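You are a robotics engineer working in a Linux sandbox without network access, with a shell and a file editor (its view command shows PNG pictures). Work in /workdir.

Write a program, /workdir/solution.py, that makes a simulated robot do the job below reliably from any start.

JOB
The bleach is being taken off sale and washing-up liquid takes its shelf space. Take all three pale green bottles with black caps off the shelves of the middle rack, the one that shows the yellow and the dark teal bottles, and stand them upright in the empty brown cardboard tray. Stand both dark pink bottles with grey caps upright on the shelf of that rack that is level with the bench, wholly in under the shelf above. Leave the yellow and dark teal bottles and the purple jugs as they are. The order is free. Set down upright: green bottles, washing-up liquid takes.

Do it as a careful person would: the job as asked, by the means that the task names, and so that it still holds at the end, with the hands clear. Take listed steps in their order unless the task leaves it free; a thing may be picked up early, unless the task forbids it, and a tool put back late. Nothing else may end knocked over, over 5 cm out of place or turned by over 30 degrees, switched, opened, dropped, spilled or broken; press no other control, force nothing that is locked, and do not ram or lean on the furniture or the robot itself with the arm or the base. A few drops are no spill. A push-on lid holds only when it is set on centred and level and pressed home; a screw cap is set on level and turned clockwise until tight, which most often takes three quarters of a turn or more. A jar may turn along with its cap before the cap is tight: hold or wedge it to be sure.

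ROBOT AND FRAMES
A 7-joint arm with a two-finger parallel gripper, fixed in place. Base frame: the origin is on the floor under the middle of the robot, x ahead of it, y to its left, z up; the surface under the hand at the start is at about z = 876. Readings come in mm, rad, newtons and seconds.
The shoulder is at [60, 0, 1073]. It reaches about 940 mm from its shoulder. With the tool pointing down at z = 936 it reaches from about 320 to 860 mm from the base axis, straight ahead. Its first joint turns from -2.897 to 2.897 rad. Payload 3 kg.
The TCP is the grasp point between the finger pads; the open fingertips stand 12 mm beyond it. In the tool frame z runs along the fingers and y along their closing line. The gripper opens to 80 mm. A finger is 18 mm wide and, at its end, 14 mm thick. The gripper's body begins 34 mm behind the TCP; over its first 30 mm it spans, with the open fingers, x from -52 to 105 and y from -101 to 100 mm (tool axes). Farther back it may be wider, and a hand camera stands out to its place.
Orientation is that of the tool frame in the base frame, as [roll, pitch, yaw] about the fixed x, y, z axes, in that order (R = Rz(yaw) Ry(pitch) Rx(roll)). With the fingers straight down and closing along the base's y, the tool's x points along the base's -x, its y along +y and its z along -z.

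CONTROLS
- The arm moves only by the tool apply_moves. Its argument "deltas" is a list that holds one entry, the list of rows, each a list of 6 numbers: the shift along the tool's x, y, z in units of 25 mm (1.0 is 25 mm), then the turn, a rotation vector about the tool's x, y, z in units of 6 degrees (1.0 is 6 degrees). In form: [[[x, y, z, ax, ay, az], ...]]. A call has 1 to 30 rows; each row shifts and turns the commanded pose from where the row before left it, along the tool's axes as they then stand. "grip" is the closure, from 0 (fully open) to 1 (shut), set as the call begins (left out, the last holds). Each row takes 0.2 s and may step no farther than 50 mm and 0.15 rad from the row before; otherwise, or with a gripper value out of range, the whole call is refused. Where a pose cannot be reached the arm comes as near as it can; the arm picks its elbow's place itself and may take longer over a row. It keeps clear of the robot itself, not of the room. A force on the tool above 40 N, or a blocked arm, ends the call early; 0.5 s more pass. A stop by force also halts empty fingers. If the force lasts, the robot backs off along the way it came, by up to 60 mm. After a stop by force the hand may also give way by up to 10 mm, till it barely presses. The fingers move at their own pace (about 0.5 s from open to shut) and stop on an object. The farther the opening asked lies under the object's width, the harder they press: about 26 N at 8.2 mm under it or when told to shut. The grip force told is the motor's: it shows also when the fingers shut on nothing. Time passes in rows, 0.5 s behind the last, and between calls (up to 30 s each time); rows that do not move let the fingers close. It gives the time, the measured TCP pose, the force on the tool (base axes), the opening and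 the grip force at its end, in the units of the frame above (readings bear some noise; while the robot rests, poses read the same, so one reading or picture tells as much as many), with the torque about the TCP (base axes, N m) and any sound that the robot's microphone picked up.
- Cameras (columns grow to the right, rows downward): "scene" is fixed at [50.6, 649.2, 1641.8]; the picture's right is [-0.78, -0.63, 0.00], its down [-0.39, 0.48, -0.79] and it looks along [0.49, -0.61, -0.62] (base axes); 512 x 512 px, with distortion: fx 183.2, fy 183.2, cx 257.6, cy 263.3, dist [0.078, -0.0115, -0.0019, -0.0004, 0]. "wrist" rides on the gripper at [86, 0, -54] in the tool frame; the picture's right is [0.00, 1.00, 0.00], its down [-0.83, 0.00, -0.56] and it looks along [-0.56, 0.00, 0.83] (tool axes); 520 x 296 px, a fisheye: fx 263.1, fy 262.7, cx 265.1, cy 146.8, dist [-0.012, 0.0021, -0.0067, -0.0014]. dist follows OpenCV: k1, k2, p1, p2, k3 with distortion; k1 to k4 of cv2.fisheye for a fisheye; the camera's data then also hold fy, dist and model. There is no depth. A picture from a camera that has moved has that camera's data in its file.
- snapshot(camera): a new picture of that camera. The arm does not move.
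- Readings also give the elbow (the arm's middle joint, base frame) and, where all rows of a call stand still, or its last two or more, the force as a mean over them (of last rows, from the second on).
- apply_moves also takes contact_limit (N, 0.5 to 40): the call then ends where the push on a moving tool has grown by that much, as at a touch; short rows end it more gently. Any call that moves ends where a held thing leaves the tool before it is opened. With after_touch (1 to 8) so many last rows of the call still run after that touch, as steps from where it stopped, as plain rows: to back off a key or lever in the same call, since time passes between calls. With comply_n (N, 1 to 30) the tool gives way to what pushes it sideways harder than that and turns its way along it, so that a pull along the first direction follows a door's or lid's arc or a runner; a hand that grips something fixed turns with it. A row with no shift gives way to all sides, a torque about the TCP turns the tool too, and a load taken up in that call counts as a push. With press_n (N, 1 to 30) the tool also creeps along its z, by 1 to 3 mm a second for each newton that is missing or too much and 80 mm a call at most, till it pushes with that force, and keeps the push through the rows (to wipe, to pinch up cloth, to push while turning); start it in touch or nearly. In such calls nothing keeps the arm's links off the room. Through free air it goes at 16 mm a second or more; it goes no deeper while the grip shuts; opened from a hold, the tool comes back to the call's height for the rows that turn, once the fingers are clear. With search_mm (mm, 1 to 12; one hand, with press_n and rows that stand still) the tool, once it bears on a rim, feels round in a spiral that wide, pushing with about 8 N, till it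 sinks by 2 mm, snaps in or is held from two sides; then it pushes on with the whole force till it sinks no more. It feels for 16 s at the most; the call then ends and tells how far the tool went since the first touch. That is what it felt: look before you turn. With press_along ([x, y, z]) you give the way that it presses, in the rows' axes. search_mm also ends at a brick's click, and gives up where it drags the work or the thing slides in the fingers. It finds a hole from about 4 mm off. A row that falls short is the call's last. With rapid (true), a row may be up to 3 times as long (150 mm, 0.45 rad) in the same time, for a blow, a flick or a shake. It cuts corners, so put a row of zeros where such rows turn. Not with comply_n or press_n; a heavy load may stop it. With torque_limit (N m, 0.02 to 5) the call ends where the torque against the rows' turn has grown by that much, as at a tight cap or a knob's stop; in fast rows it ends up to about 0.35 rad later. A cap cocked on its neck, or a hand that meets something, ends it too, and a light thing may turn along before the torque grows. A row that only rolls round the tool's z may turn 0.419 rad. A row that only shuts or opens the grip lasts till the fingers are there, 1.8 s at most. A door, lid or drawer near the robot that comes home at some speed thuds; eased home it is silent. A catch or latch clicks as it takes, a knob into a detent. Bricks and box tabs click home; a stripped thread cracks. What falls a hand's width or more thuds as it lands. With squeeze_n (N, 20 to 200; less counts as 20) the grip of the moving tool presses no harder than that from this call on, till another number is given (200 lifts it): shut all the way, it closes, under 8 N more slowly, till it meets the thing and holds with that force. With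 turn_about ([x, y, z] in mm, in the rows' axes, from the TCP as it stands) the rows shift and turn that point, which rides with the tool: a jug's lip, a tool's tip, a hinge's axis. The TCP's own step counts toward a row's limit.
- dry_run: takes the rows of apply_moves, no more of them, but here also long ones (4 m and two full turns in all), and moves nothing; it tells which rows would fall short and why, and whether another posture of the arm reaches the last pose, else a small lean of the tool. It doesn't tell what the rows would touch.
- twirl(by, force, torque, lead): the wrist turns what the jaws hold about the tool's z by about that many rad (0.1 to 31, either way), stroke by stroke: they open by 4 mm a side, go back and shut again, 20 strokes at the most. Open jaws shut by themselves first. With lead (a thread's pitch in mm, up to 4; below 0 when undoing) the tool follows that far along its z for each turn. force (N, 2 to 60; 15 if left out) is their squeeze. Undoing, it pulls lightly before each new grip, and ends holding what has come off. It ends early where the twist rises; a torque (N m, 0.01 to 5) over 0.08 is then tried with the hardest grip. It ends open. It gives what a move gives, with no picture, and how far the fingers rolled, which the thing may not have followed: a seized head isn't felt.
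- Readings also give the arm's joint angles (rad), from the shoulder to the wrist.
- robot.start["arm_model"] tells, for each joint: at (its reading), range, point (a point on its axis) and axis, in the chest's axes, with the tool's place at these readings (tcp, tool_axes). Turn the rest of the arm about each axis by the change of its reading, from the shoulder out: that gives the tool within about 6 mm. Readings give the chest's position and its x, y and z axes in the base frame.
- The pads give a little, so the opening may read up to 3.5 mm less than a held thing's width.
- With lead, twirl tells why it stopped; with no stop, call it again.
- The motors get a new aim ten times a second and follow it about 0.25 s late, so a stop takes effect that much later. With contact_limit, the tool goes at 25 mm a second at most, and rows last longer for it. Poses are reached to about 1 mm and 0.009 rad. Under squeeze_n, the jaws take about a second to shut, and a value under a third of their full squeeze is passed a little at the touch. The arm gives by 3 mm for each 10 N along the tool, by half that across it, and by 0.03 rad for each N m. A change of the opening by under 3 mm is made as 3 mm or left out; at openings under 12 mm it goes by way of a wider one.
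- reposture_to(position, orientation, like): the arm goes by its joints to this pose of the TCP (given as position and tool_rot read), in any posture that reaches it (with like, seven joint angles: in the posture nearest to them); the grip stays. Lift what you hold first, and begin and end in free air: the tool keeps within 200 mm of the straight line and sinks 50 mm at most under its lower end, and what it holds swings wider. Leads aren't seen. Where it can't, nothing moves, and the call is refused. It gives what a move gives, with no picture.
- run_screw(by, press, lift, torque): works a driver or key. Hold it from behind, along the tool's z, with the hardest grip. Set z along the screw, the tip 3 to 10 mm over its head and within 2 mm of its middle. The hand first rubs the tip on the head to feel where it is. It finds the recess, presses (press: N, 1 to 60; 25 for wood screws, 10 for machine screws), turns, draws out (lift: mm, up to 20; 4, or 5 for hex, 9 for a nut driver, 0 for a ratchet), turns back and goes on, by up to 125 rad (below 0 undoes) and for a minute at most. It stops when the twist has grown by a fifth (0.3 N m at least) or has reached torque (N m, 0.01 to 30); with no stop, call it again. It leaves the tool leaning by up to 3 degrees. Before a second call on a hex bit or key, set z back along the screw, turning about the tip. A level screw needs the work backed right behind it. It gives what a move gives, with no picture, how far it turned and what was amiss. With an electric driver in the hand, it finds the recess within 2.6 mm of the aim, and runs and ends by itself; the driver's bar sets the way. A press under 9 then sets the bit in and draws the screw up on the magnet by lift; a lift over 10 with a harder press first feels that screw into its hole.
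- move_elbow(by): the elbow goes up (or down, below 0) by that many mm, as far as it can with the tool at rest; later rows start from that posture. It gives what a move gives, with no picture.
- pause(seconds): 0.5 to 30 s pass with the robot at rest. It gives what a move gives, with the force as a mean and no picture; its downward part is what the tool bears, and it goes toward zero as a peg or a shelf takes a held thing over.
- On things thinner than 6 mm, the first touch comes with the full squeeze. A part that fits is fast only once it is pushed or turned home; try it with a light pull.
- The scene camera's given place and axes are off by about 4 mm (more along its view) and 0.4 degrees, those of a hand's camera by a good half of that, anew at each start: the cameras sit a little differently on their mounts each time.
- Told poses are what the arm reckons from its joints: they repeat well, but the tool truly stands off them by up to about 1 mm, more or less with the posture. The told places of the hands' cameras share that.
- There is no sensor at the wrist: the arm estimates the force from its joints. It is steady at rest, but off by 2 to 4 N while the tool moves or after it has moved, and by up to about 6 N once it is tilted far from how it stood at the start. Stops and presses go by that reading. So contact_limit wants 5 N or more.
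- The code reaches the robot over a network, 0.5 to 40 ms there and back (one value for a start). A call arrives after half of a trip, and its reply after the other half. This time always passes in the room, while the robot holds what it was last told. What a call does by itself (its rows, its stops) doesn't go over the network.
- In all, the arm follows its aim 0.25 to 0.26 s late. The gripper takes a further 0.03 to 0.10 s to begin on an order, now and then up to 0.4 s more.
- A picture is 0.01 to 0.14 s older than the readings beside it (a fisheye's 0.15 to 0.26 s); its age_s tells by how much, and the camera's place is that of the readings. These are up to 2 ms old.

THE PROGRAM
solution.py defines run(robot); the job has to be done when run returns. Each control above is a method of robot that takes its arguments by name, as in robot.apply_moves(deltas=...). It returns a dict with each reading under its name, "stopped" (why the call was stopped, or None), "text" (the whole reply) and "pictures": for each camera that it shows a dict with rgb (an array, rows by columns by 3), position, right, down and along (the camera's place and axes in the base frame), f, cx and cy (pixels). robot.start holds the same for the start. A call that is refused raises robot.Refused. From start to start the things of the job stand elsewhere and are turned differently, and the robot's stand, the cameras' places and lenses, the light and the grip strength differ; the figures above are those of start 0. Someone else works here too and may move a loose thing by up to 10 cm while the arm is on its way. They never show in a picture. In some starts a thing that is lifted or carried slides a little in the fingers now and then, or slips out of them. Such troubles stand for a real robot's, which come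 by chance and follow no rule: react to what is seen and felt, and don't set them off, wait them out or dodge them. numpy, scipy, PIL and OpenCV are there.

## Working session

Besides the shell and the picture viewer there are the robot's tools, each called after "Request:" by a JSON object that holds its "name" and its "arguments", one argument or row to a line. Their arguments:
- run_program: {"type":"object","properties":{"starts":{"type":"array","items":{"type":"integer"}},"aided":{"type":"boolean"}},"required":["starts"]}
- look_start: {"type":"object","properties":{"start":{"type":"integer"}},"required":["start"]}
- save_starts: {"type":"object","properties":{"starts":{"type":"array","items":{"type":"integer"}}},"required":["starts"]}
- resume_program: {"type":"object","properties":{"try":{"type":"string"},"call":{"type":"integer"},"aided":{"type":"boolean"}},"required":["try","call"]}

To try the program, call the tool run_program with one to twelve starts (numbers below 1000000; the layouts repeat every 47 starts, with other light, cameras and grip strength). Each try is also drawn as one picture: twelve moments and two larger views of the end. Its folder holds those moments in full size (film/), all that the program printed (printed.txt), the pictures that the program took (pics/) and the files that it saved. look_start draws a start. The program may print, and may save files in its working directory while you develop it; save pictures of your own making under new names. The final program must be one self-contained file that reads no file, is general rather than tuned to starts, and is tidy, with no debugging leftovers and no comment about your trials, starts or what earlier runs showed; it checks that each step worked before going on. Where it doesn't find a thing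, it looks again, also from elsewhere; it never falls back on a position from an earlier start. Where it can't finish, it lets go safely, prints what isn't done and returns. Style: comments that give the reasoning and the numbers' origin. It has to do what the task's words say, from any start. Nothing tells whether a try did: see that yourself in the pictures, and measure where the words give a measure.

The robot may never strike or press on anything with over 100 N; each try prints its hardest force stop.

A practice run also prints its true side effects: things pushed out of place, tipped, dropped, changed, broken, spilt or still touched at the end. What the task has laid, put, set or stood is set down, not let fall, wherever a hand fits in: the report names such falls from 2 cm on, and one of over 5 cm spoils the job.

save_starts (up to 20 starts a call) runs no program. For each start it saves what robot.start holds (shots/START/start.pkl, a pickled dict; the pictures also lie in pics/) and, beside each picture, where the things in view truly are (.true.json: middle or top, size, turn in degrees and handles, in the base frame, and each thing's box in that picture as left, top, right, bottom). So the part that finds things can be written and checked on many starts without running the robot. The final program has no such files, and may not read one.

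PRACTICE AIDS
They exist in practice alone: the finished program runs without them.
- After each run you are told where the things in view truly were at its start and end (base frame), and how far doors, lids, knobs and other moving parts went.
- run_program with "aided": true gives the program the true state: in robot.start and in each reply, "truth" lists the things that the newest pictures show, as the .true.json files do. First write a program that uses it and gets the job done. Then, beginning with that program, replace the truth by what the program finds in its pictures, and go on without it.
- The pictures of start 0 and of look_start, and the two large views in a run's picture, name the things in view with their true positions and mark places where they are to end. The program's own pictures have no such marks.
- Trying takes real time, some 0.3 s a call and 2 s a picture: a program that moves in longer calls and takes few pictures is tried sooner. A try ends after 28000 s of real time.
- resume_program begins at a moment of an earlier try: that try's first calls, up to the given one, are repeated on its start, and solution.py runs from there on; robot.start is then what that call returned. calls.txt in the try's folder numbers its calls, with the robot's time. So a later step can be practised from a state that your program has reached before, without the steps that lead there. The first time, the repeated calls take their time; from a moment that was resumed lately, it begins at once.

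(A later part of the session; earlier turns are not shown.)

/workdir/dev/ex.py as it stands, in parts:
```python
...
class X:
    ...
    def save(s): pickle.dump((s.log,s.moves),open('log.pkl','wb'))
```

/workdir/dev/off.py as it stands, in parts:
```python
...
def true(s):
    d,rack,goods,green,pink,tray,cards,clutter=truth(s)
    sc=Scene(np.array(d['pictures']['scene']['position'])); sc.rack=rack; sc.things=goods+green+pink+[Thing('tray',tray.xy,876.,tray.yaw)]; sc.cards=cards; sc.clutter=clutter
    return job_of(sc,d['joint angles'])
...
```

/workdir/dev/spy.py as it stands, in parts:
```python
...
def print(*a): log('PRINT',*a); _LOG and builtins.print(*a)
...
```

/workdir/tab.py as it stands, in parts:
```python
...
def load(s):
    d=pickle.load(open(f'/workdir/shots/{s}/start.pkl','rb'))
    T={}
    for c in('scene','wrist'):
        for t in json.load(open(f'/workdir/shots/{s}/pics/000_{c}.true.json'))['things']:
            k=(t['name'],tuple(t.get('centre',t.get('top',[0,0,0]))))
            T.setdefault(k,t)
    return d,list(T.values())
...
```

```bash
cd /workdir && ls shots | tr '\n' ' ' | head -c 600; echo; python3 - <<'E'
import json,glob
for s in [506603,811353,988408,923116,846035,81505,324670,170233,992403,745015]:
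    L=s%47
    fs=glob.glob(f'shots/{L}/**/*.true.json',recursive=True)
    print(s,L,len(fs))
    seen=set()
    for f in fs:
        d=json.load(open(f))
        it=d if isinstance(d,list) else d.get('things',d)
        for t in it:
            n=t.get('name') if isinstance(t,dict) else t
            if isinstance(t,dict) and any(k in n for k in('shelf','tray','washing-up')):
                key=(n,str(t.get('middle',t.get('top'))))
                if key in seen: continue
                seen.add(key)
                print('   ',{k:v for k,v in t.items() if k!='box'})
E
```

```text
0 1 10 100 101 102 103 104 105 106 107 108 109 11 110 111 112 113 114 115 117 118 119 12 120 121 122 123 124 125 126 127 128 129 13 130 131 132 133 134 135 137 138 139 14 140 141 142 143 144 145 146 147 148 149 15 150 151 152 153 154 155 156 157 158 159 16 160 161 162 164 165 166 167 168 169 17 170 171 172 173 174 175 176 177 178 179 18 180 181 182 19 2 20 21 23 24 25 26 27 28 29 3 30 31 32 33 34 35 36 37 38 39 4 40 41 43 44 45 46 5 6 7 8 860321 9 
506603 37 2
    {'name': 'tray', 'top': [356.0, -40.0, 880.0], 'size': [292.0, 192.0], 'yaw': -138.0}
    {'name': 'washing-up liquid bottle', 'centre': [197.0, -438.0, 982.0], 'size': [66.0, 66.0, 213.0], 'yaw': -142.0, 'tilt': 0, 'foot_top_z': [876.0, 1089.0]}
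    {'name': 'centre rack third shelf', 'top': [759.0, -314.0, 876.0], 'size': [973.0, 367.0], 'yaw': -135.0}
    {'name': 'washing-up liquid cap', 'centre': [197.0, -438.0, 1084.0], 'size': [32.0, 32.0, 16.0], 'yaw': -142.0, 'tilt': 0, 'foot_top_z': [1076.0, 1092.0]}
811353 39 2
    {'name': 'tray', 'top': [503.0, 22.0, 880.0], 'size': [292.0, 192.0], 'yaw': -171.0}
    {'name': 'washing-up liquid bottle', 'centre': [349.0, -249.0, 982.0], 'size': [66.0, 66.0, 213.0], 'yaw': -16.0, 'tilt': 0, 'foot_top_z': [876.0, 1089.0]}
    {'name': 'centre rack third shelf', 'top': [859.0, 14.0, 876.0], 'size': [973.0, 367.0], 'yaw': -90.0}
    {'name': 'washing-up liquid cap', 'centre': [349.0, -249.0, 1084.0], 'size': [32.0, 32.0, 16.0], 'yaw': -16.0, 'tilt': 0, 'foot_top_z': [1076.0, 1092.0]}
988408 45 2
    {'name': 'tray', 'top': [340.0, 350.0, 880.0], 'size': [292.0, 192.0], 'yaw': 55.0}
    {'name': 'washing-up liquid bottle', 'centre': [443.0, 128.0, 982.0], 'size': [66.0, 66.0, 213.0], 'yaw': 153.0, 'tilt': 0, 'foot_top_z': [876.0, 1089.0]}
    {'name': 'centre rack third shelf', 'top': [597.0, 618.0, 876.0], 'size': [973.0, 367.0], 'yaw': -45.0}
    {'name': 'washing-up liquid cap', 'centre': [25.0, 433.0, 1084.0], 'size': [32.0, 32.0, 16.0], 'yaw': -108.0, 'tilt': 0, 'foot_top_z': [1076.0, 1092.0]}
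923116 36 2
    {'name': 'tray', 'top': [463.0, -36.0, 880.0], 'size': [292.0, 192.0], 'yaw': 65.0}
    {'name': 'washing-up liquid bottle', 'centre': [126.0, -455.0, 982.0], 'size': [66.0, 66.0, 213.0], 'yaw': -94.0, 'tilt': 0, 'foot_top_z': [876.0, 1089.0]}
    {'name': 'centre rack third shelf', 'top': [759.0, -385.0, 876.0], 'size': [973.0, 367.0], 'yaw': -135.0}
    {'name': 'washing-up liquid cap', 'centre': [126.0, -455.0, 1084.0], 'size': [32.0, 32.0, 16.0], 'yaw': -94.0, 'tilt': 0, 'foot_top_z': [1076.0, 1092.0]}
846035 35 2
    {'name': 'tray', 'top': [300.0, 262.0, 880.0], 'size': [292.0, 192.0], 'yaw': 62.0}
    {'name': 'washing-up liquid bottle', 'centre': [293.0, -430.0, 982.0], 'size': [66.0, 66.0, 213.0], 'yaw': -13.0, 'tilt': 0, 'foot_top_z': [876.0, 1089.0]}
    {'name': 'centre rack third shelf', 'top': [759.0, 214.0, 876.0], 'size': [973.0, 367.0], 'yaw': -90.0}
81505 7 2
    {'name': 'tray', 'top': [553.0, 17.0, 880.0], 'size': [292.0, 192.0], 'yaw': 2.0}
    {'name': 'washing-up liquid bottle', 'centre': [379.0, -296.0, 982.0], 'size': [66.0, 66.0, 213.0], 'yaw': -88.0, 'tilt': 0, 'foot_top_z': [876.0, 1089.0]}
    {'name': 'centre rack third shelf', 'top': [909.0, 64.0, 876.0], 'size': [973.0, 367.0], 'yaw': -90.0}
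    {'name': 'washing-up liquid cap', 'centre': [379.0, -296.0, 1084.0], 'size': [32.0, 32.0, 16.0], 'yaw': -88.0, 'tilt': 0, 'foot_top_z': [1076.0, 1092.0]}
324670 41 2
    {'name': 'tray', 'top': [136.0, 421.0, 880.0], 'size': [292.0, 192.0], 'yaw': 32.0}
    {'name': 'washing-up liquid bottle', 'centre': [363.0, 139.0, 982.0], 'size': [66.0, 66.0, 213.0], 'yaw': -117.0, 'tilt': 0, 'foot_top_z': [876.0, 1089.0]}
    {'name': 'centre rack third shelf', 'top': [455.0, 688.0, 876.0], 'size': [973.0, 367.0], 'yaw': -45.0}
    {'name': 'washing-up liquid cap', 'centre': [363.0, 139.0, 1084.0], 'size': [32.0, 32.0, 16.0], 'yaw': -117.0, 'tilt': 0, 'foot_top_z': [1076.0, 1092.0]}
170233 46 2
    {'name': 'tray', 'top': [346.0, 338.0, 880.0], 'size': [292.0, 192.0], 'yaw': -2.0}
    {'name': 'washing-up liquid bottle', 'centre': [672.0, -52.0, 982.0], 'size': [66.0, 66.0, 213.0], 'yaw': -80.0, 'tilt': 0, 'foot_top_z': [876.0, 1089.0]}
    {'name': 'centre rack third shelf', 'top': [632.0, 582.0, 876.0], 'size': [973.0, 367.0], 'yaw': -45.0}
992403 45 2
    {'name': 'tray', 'top': [340.0, 350.0, 880.0], 'size': [292.0, 192.0], 'yaw': 55.0}
    {'name': 'washing-up liquid bottle', 'centre': [443.0, 128.0, 982.0], 'size': [66.0, 66.0, 213.0], 'yaw': 153.0, 'tilt': 0, 'foot_top_z': [876.0, 1089.0]}
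    {'name': 'centre rack third shelf', 'top': [597.0, 618.0, 876.0], 'size': [973.0, 367.0], 'yaw': -45.0}
    {'name': 'washing-up liquid cap', 'centre': [25.0, 433.0, 1084.0], 'size': [32.0, 32.0, 16.0], 'yaw': -108.0, 'tilt': 0, 'foot_top_z': [1076.0, 1092.0]}
745015 18 2
    {'name': 'tray', 'top': [317.0, 358.0, 880.0], 'size': [292.0, 192.0], 'yaw': 143.0}
    {'name': 'washing-up liquid bottle', 'centre': [735.0, 105.0, 982.0], 'size': [66.0, 66.0, 213.0], 'yaw': 149.0, 'tilt': 0, 'foot_top_z': [876.0, 1089.0]}
    {'name': 'centre rack third shelf', 'top': [597.0, 617.0, 876.0], 'size': [973.0, 367.0], 'yaw': -45.0}
    {'name': 'washing-up liquid cap', 'centre': [144.0, 511.0, 1084.0], 'size': [32.0, 32.0, 16.0], 'yaw': -3.0, 'tilt': 0, 'foot_top_z': [1076.0, 1092.0]}
```

```bash
cd /workdir && python3 - <<'E'
from PIL import Image
ss=[506603,811353,988408,923116,846035,81505,324670,170233,992403,745015]
for k in range(3):
    part=ss[4*k:4*k+4]
    W=Image.new('RGB',(1600,1400))
    for i,s in enumerate(part):
        im=Image.open(f'runs/057_start{s}/film.png').convert('RGB').crop((100,600,560,1000)).resize((800,700),Image.LANCZOS)
        W.paste(im,((i%2)*800,(i//2)*700))
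    W.save(f'/tmp/ends{k}.png')
E
```

```text
(no output)
```

View /tmp/ends0.png

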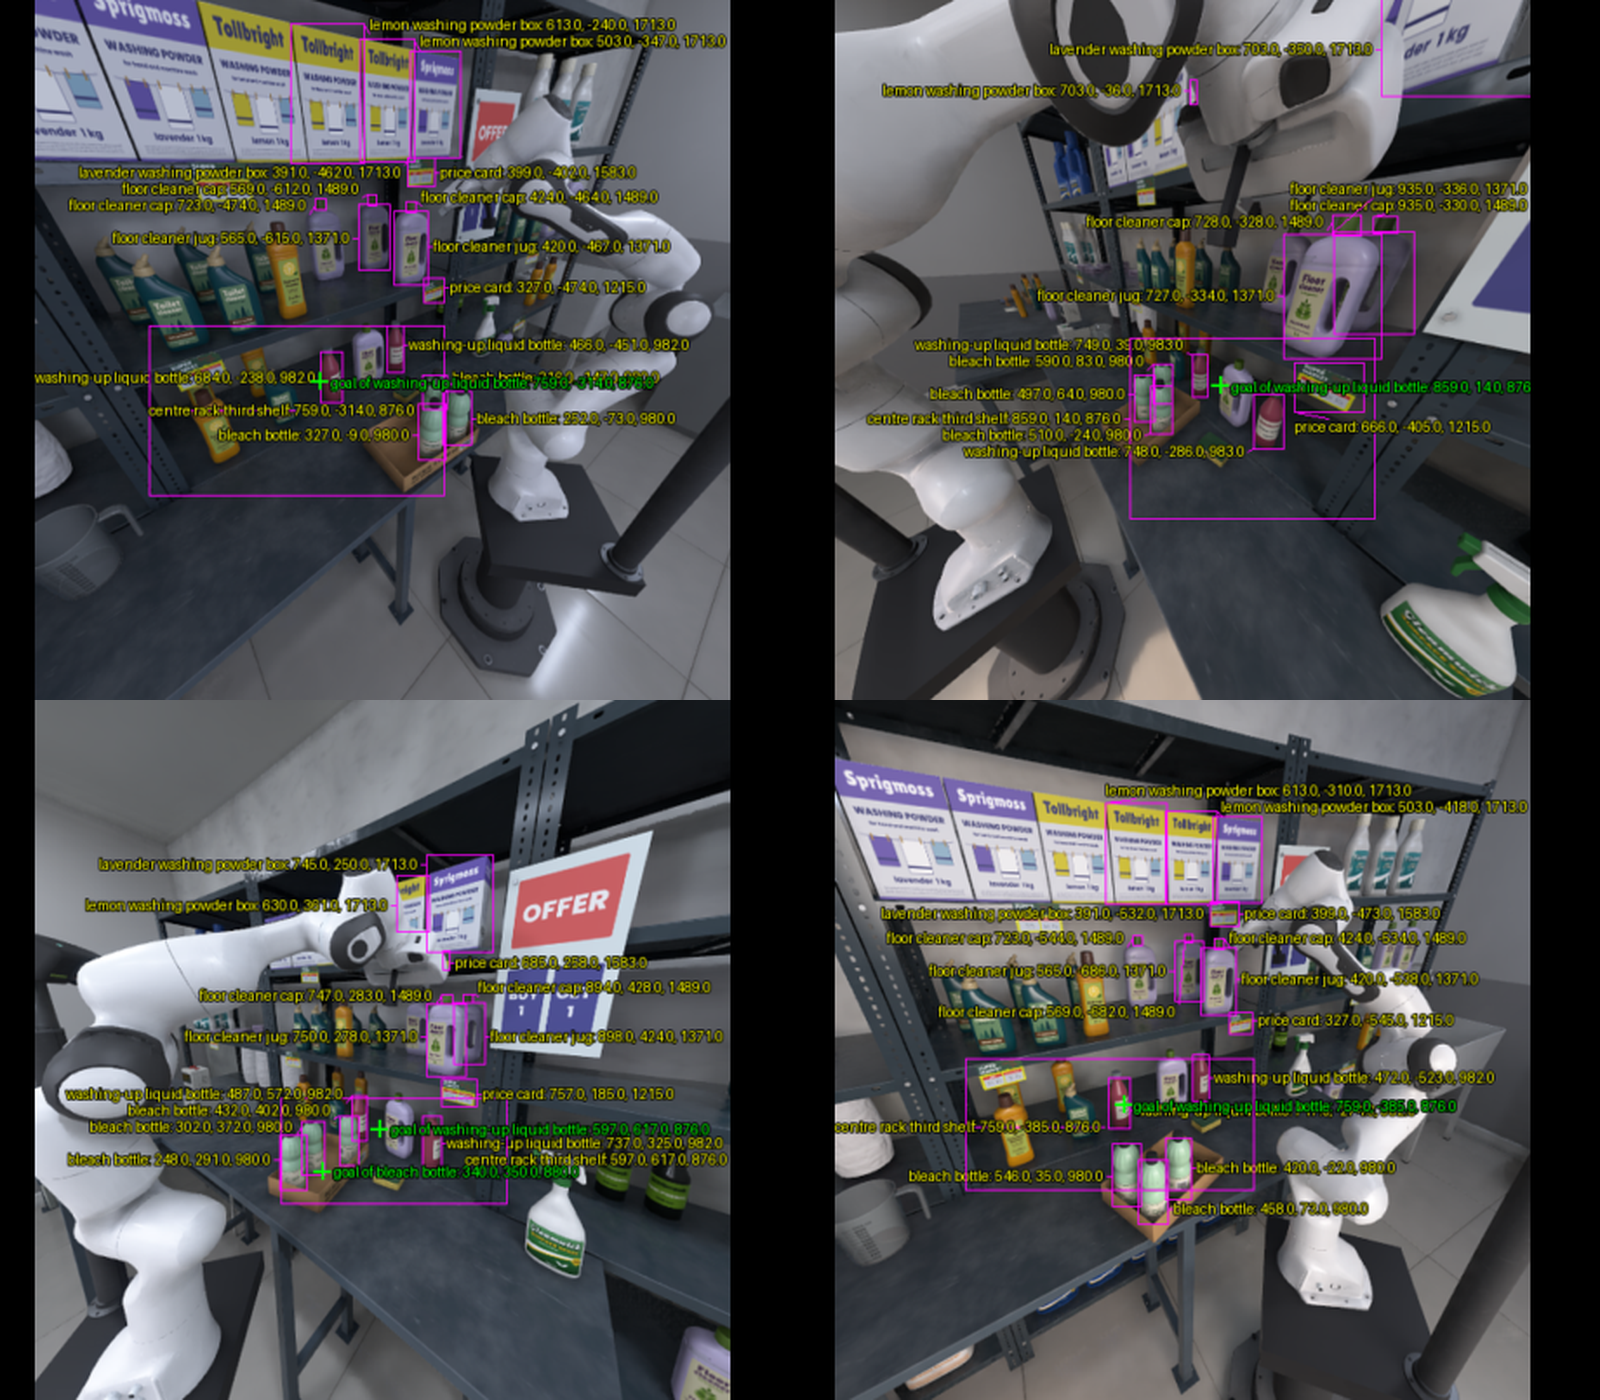

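View /tmp/ends1.png

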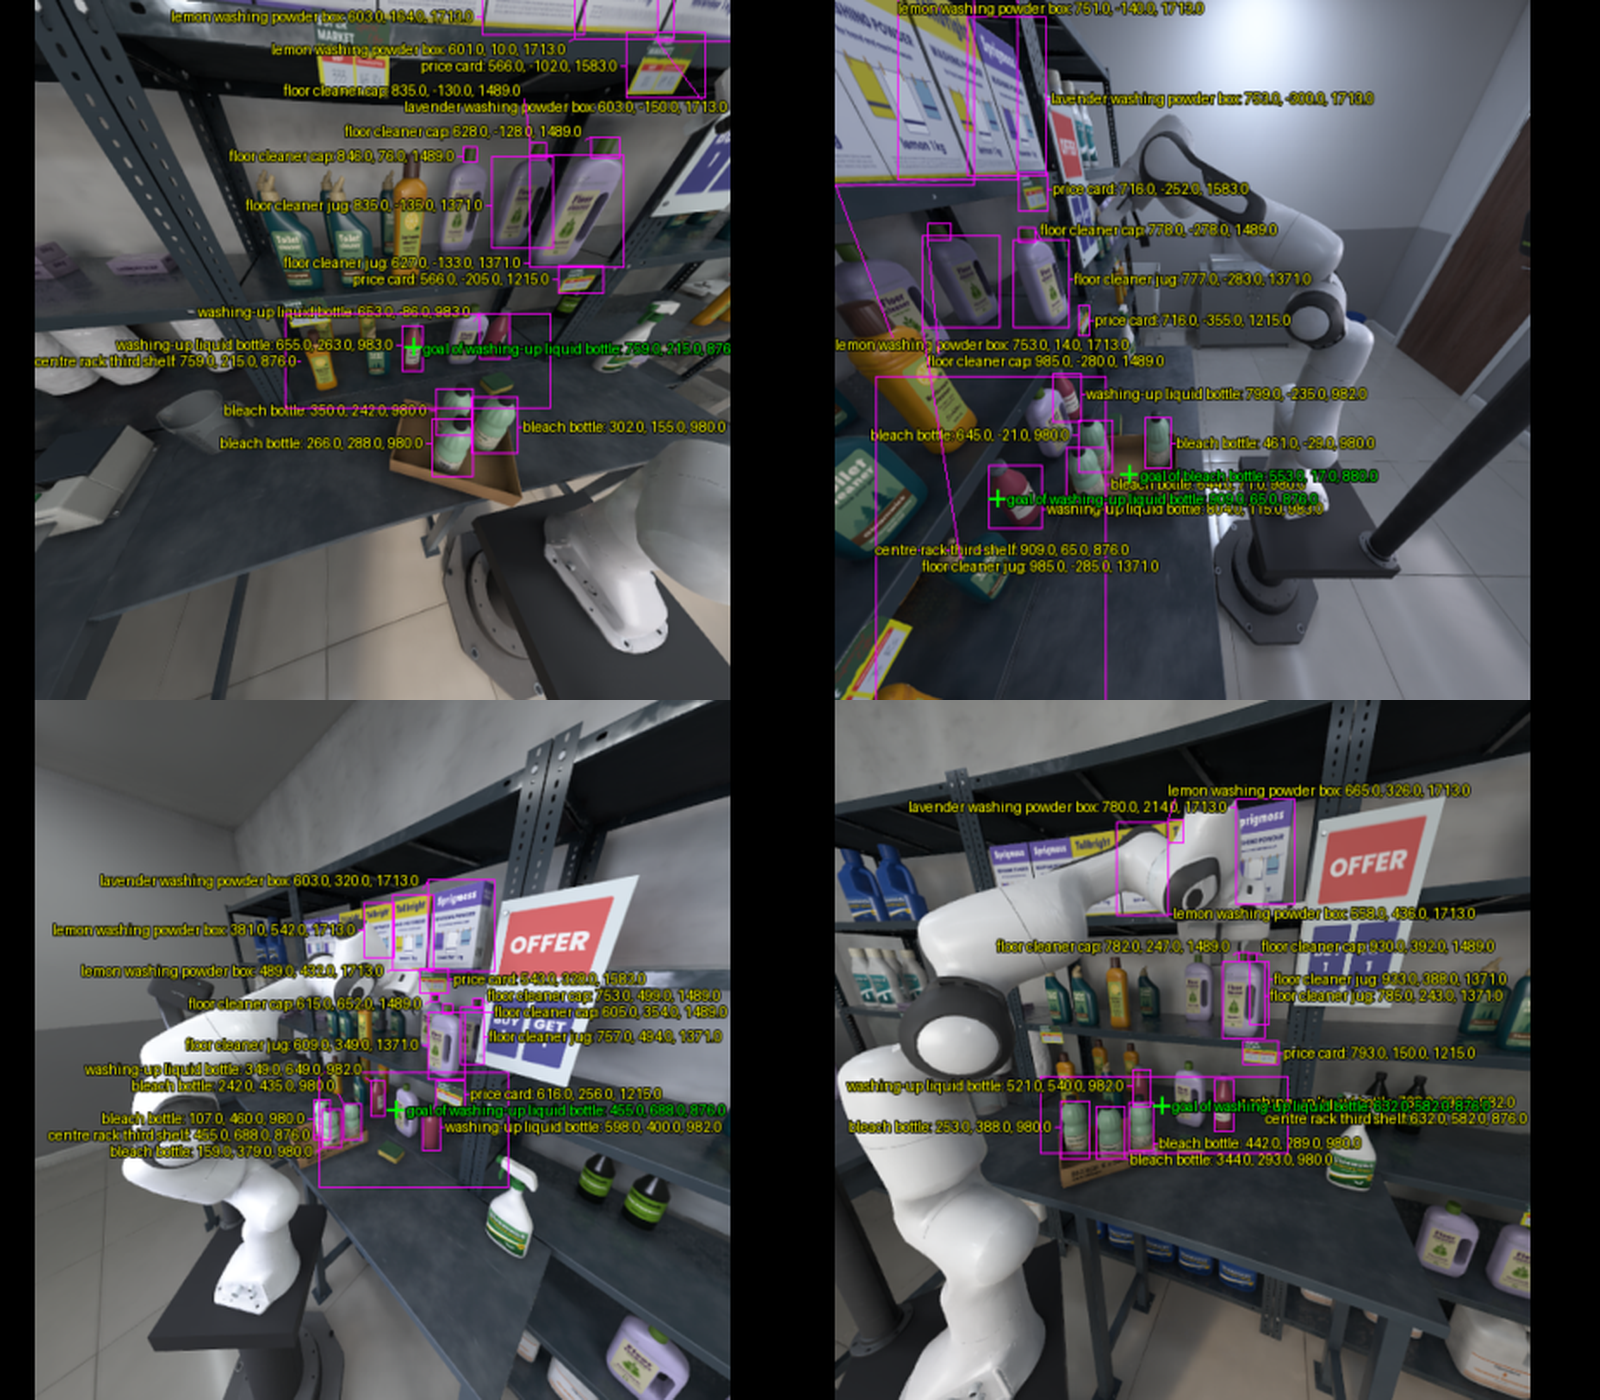

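View /tmp/ends2.png

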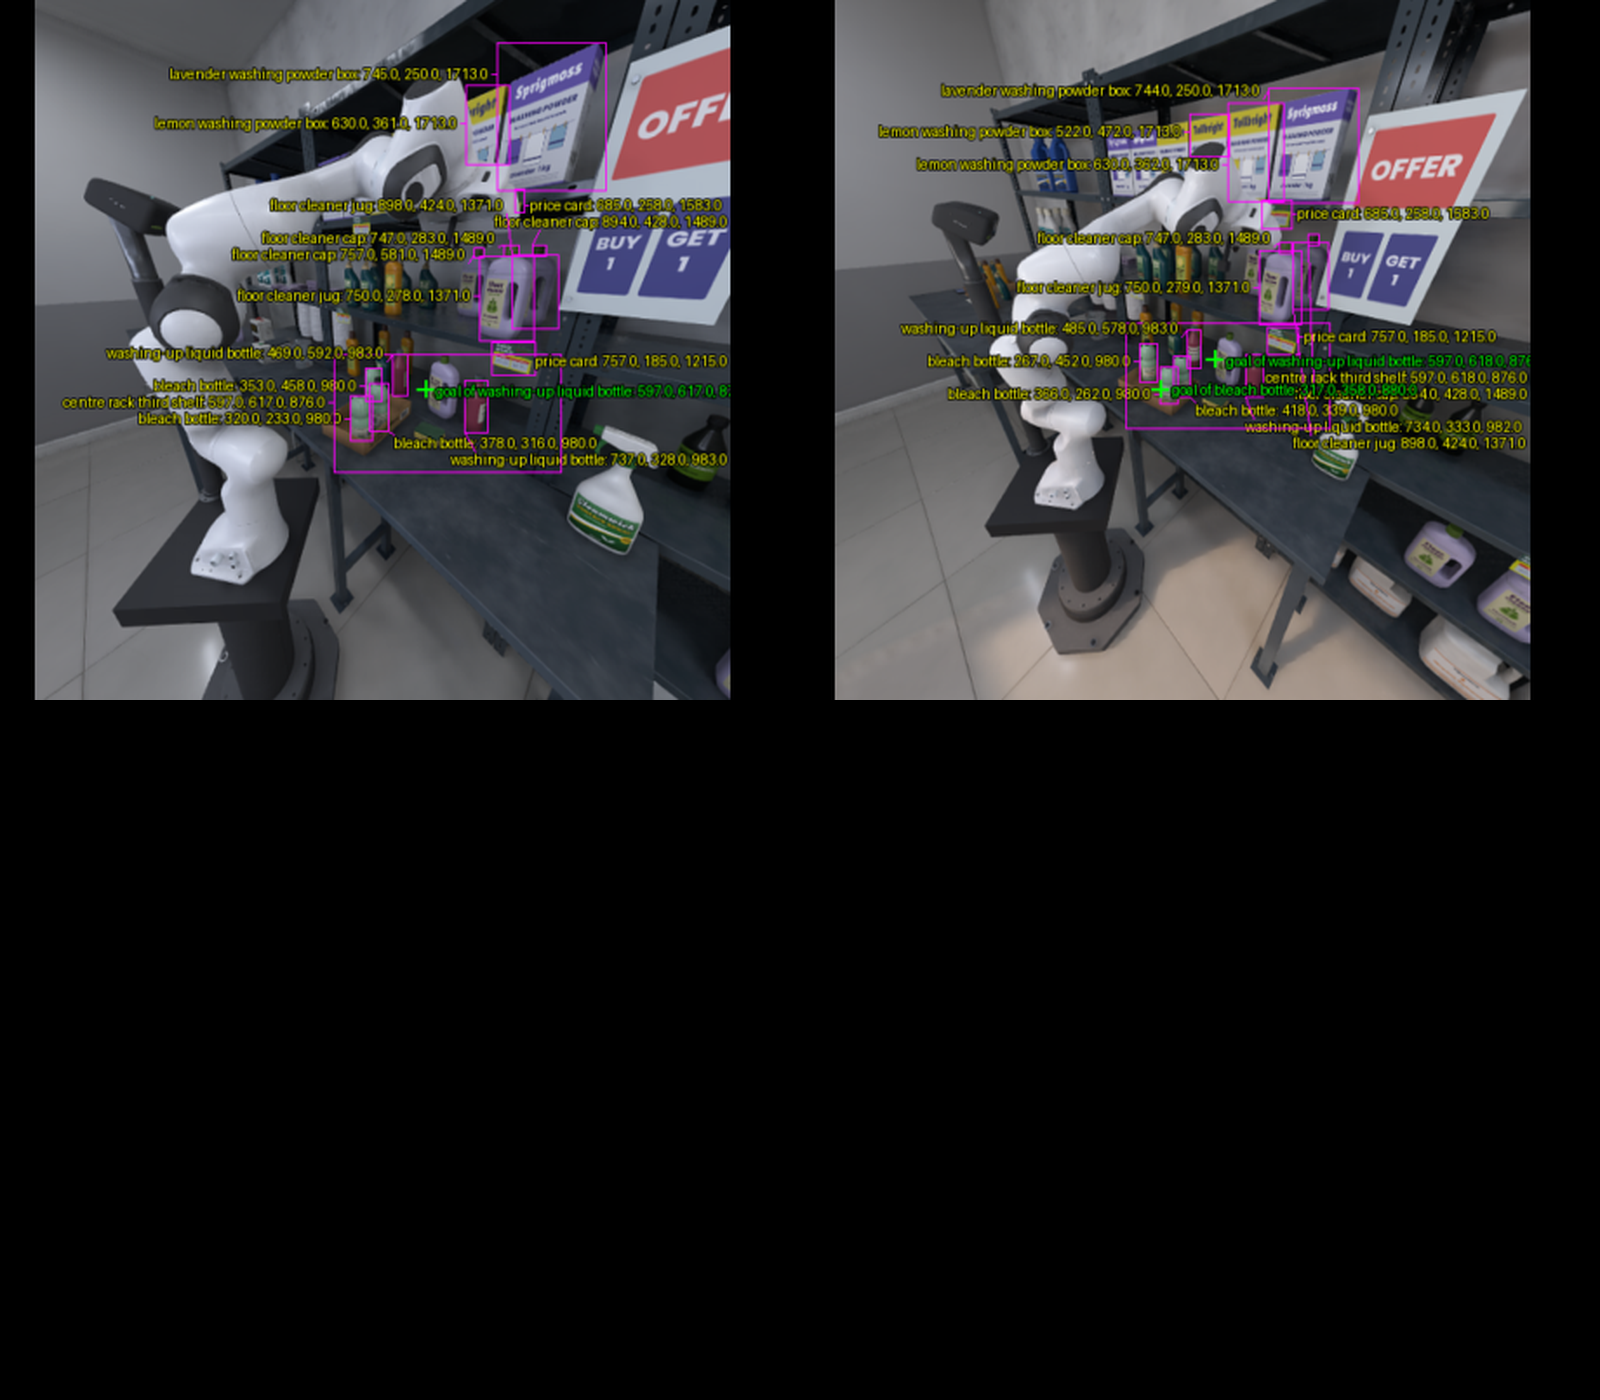

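```bash
cd /workdir && python3 - <<'E'
import numpy as np
D={506603:((759,-314),-135,[(684,-238),(466,-451)]),
811353:((859,14),-90,[(749,39),(748,-286)]),
988408:((597,617),-45,[(487,572),(737,325)]),
923116:((759,-385),-135,[(472,-523)]),
846035:((759,215),-90,[(653,-86),(655,263)]),
81505:((909,65),-90,[(799,-235),(804,115)]),
324670:((455,688),-45,[(349,649),(598,400)]),
170233:((632,582),-45,[(521,540)]),
992403:((597,617),-45,[(469,592),(737,328)]),
745015:((597,618),-45,[(485,578),(734,333)])}
for s,(c,yaw,ps) in D.items():
    a=np.radians(yaw); u=np.array([np.cos(a),np.sin(a)]); n=np.array([-u[1],u[0]])
    print(s,[(round(float((np.array(p)-c)@n+367/2-33)),round(float(973/2-abs((np.array(p)-c)@u)-33))) for p in ps])
E
cd /workdir; python3 - <<'E'
from PIL import Image
W=Image.new('RGB',(1600,800))
for i,(s,b) in enumerate([(923116,(230,780,560,900)),(170233,(230,780,560,900))]):
    im=Image.open(f'runs/057_start{s}/film.png').convert('RGB').crop(b).resize((1100,400),Image.BICUBIC)
    W.paste(im,(0,i*400))
W.save('/tmp/z.png')
E
```

```text
506603 [(44, 453), (40, 149)]
811353 [(40, 428), (39, 154)]
988408 [(41, 408), (43, 148)]
923116 [(45, 153)]
846035 [(44, 152), (46, 406)]
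81505 [(40, 154), (46, 404)]
324670 [(48, 406), (48, 149)]
170233 [(42, 405)]
992403 [(42, 381), (45, 150)]
745015 [(43, 403), (46, 155)]
```

View /tmp/z.png

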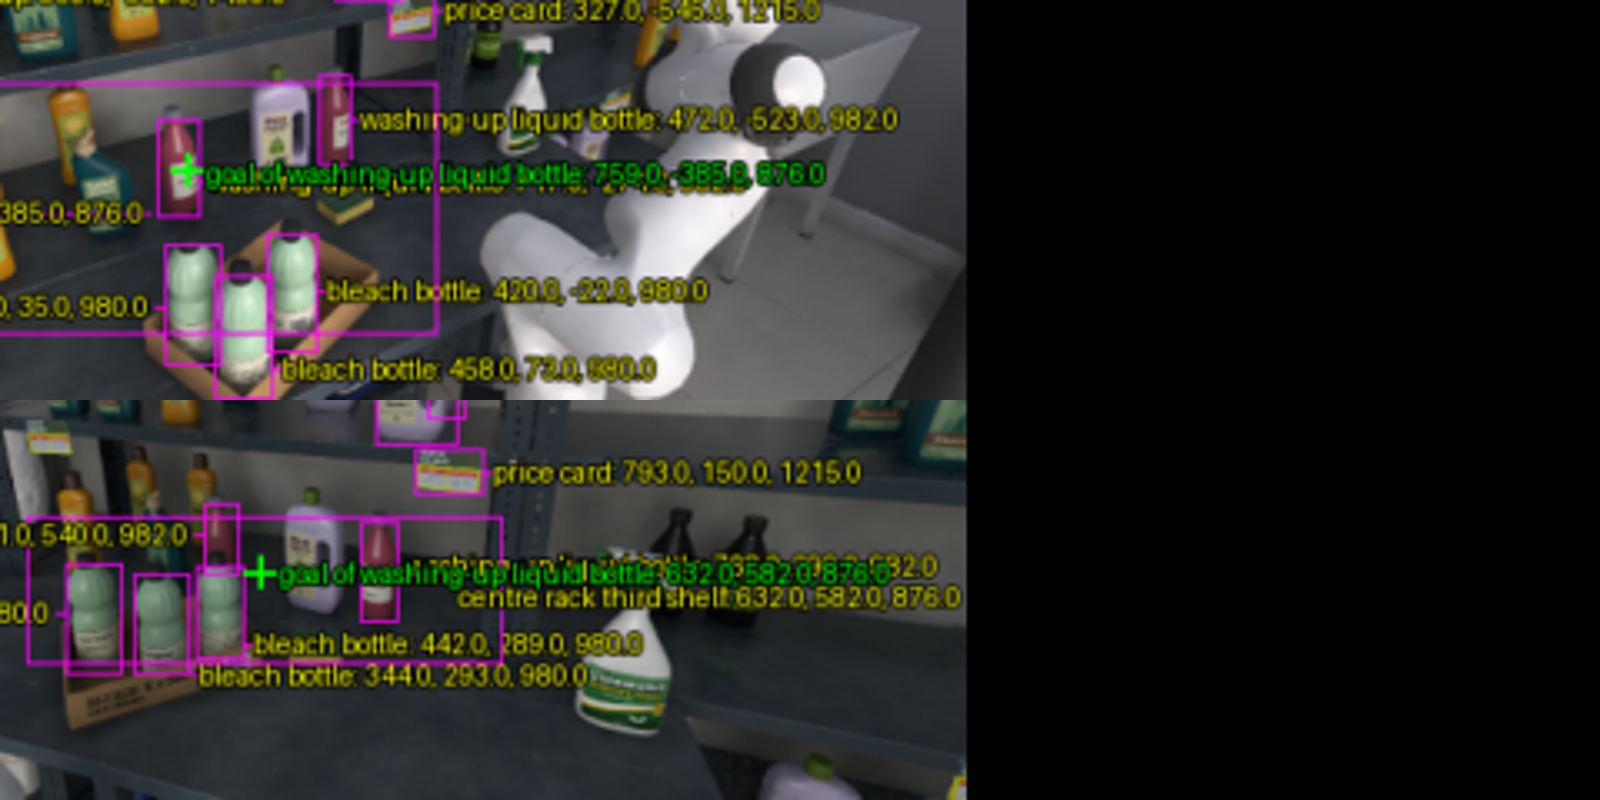

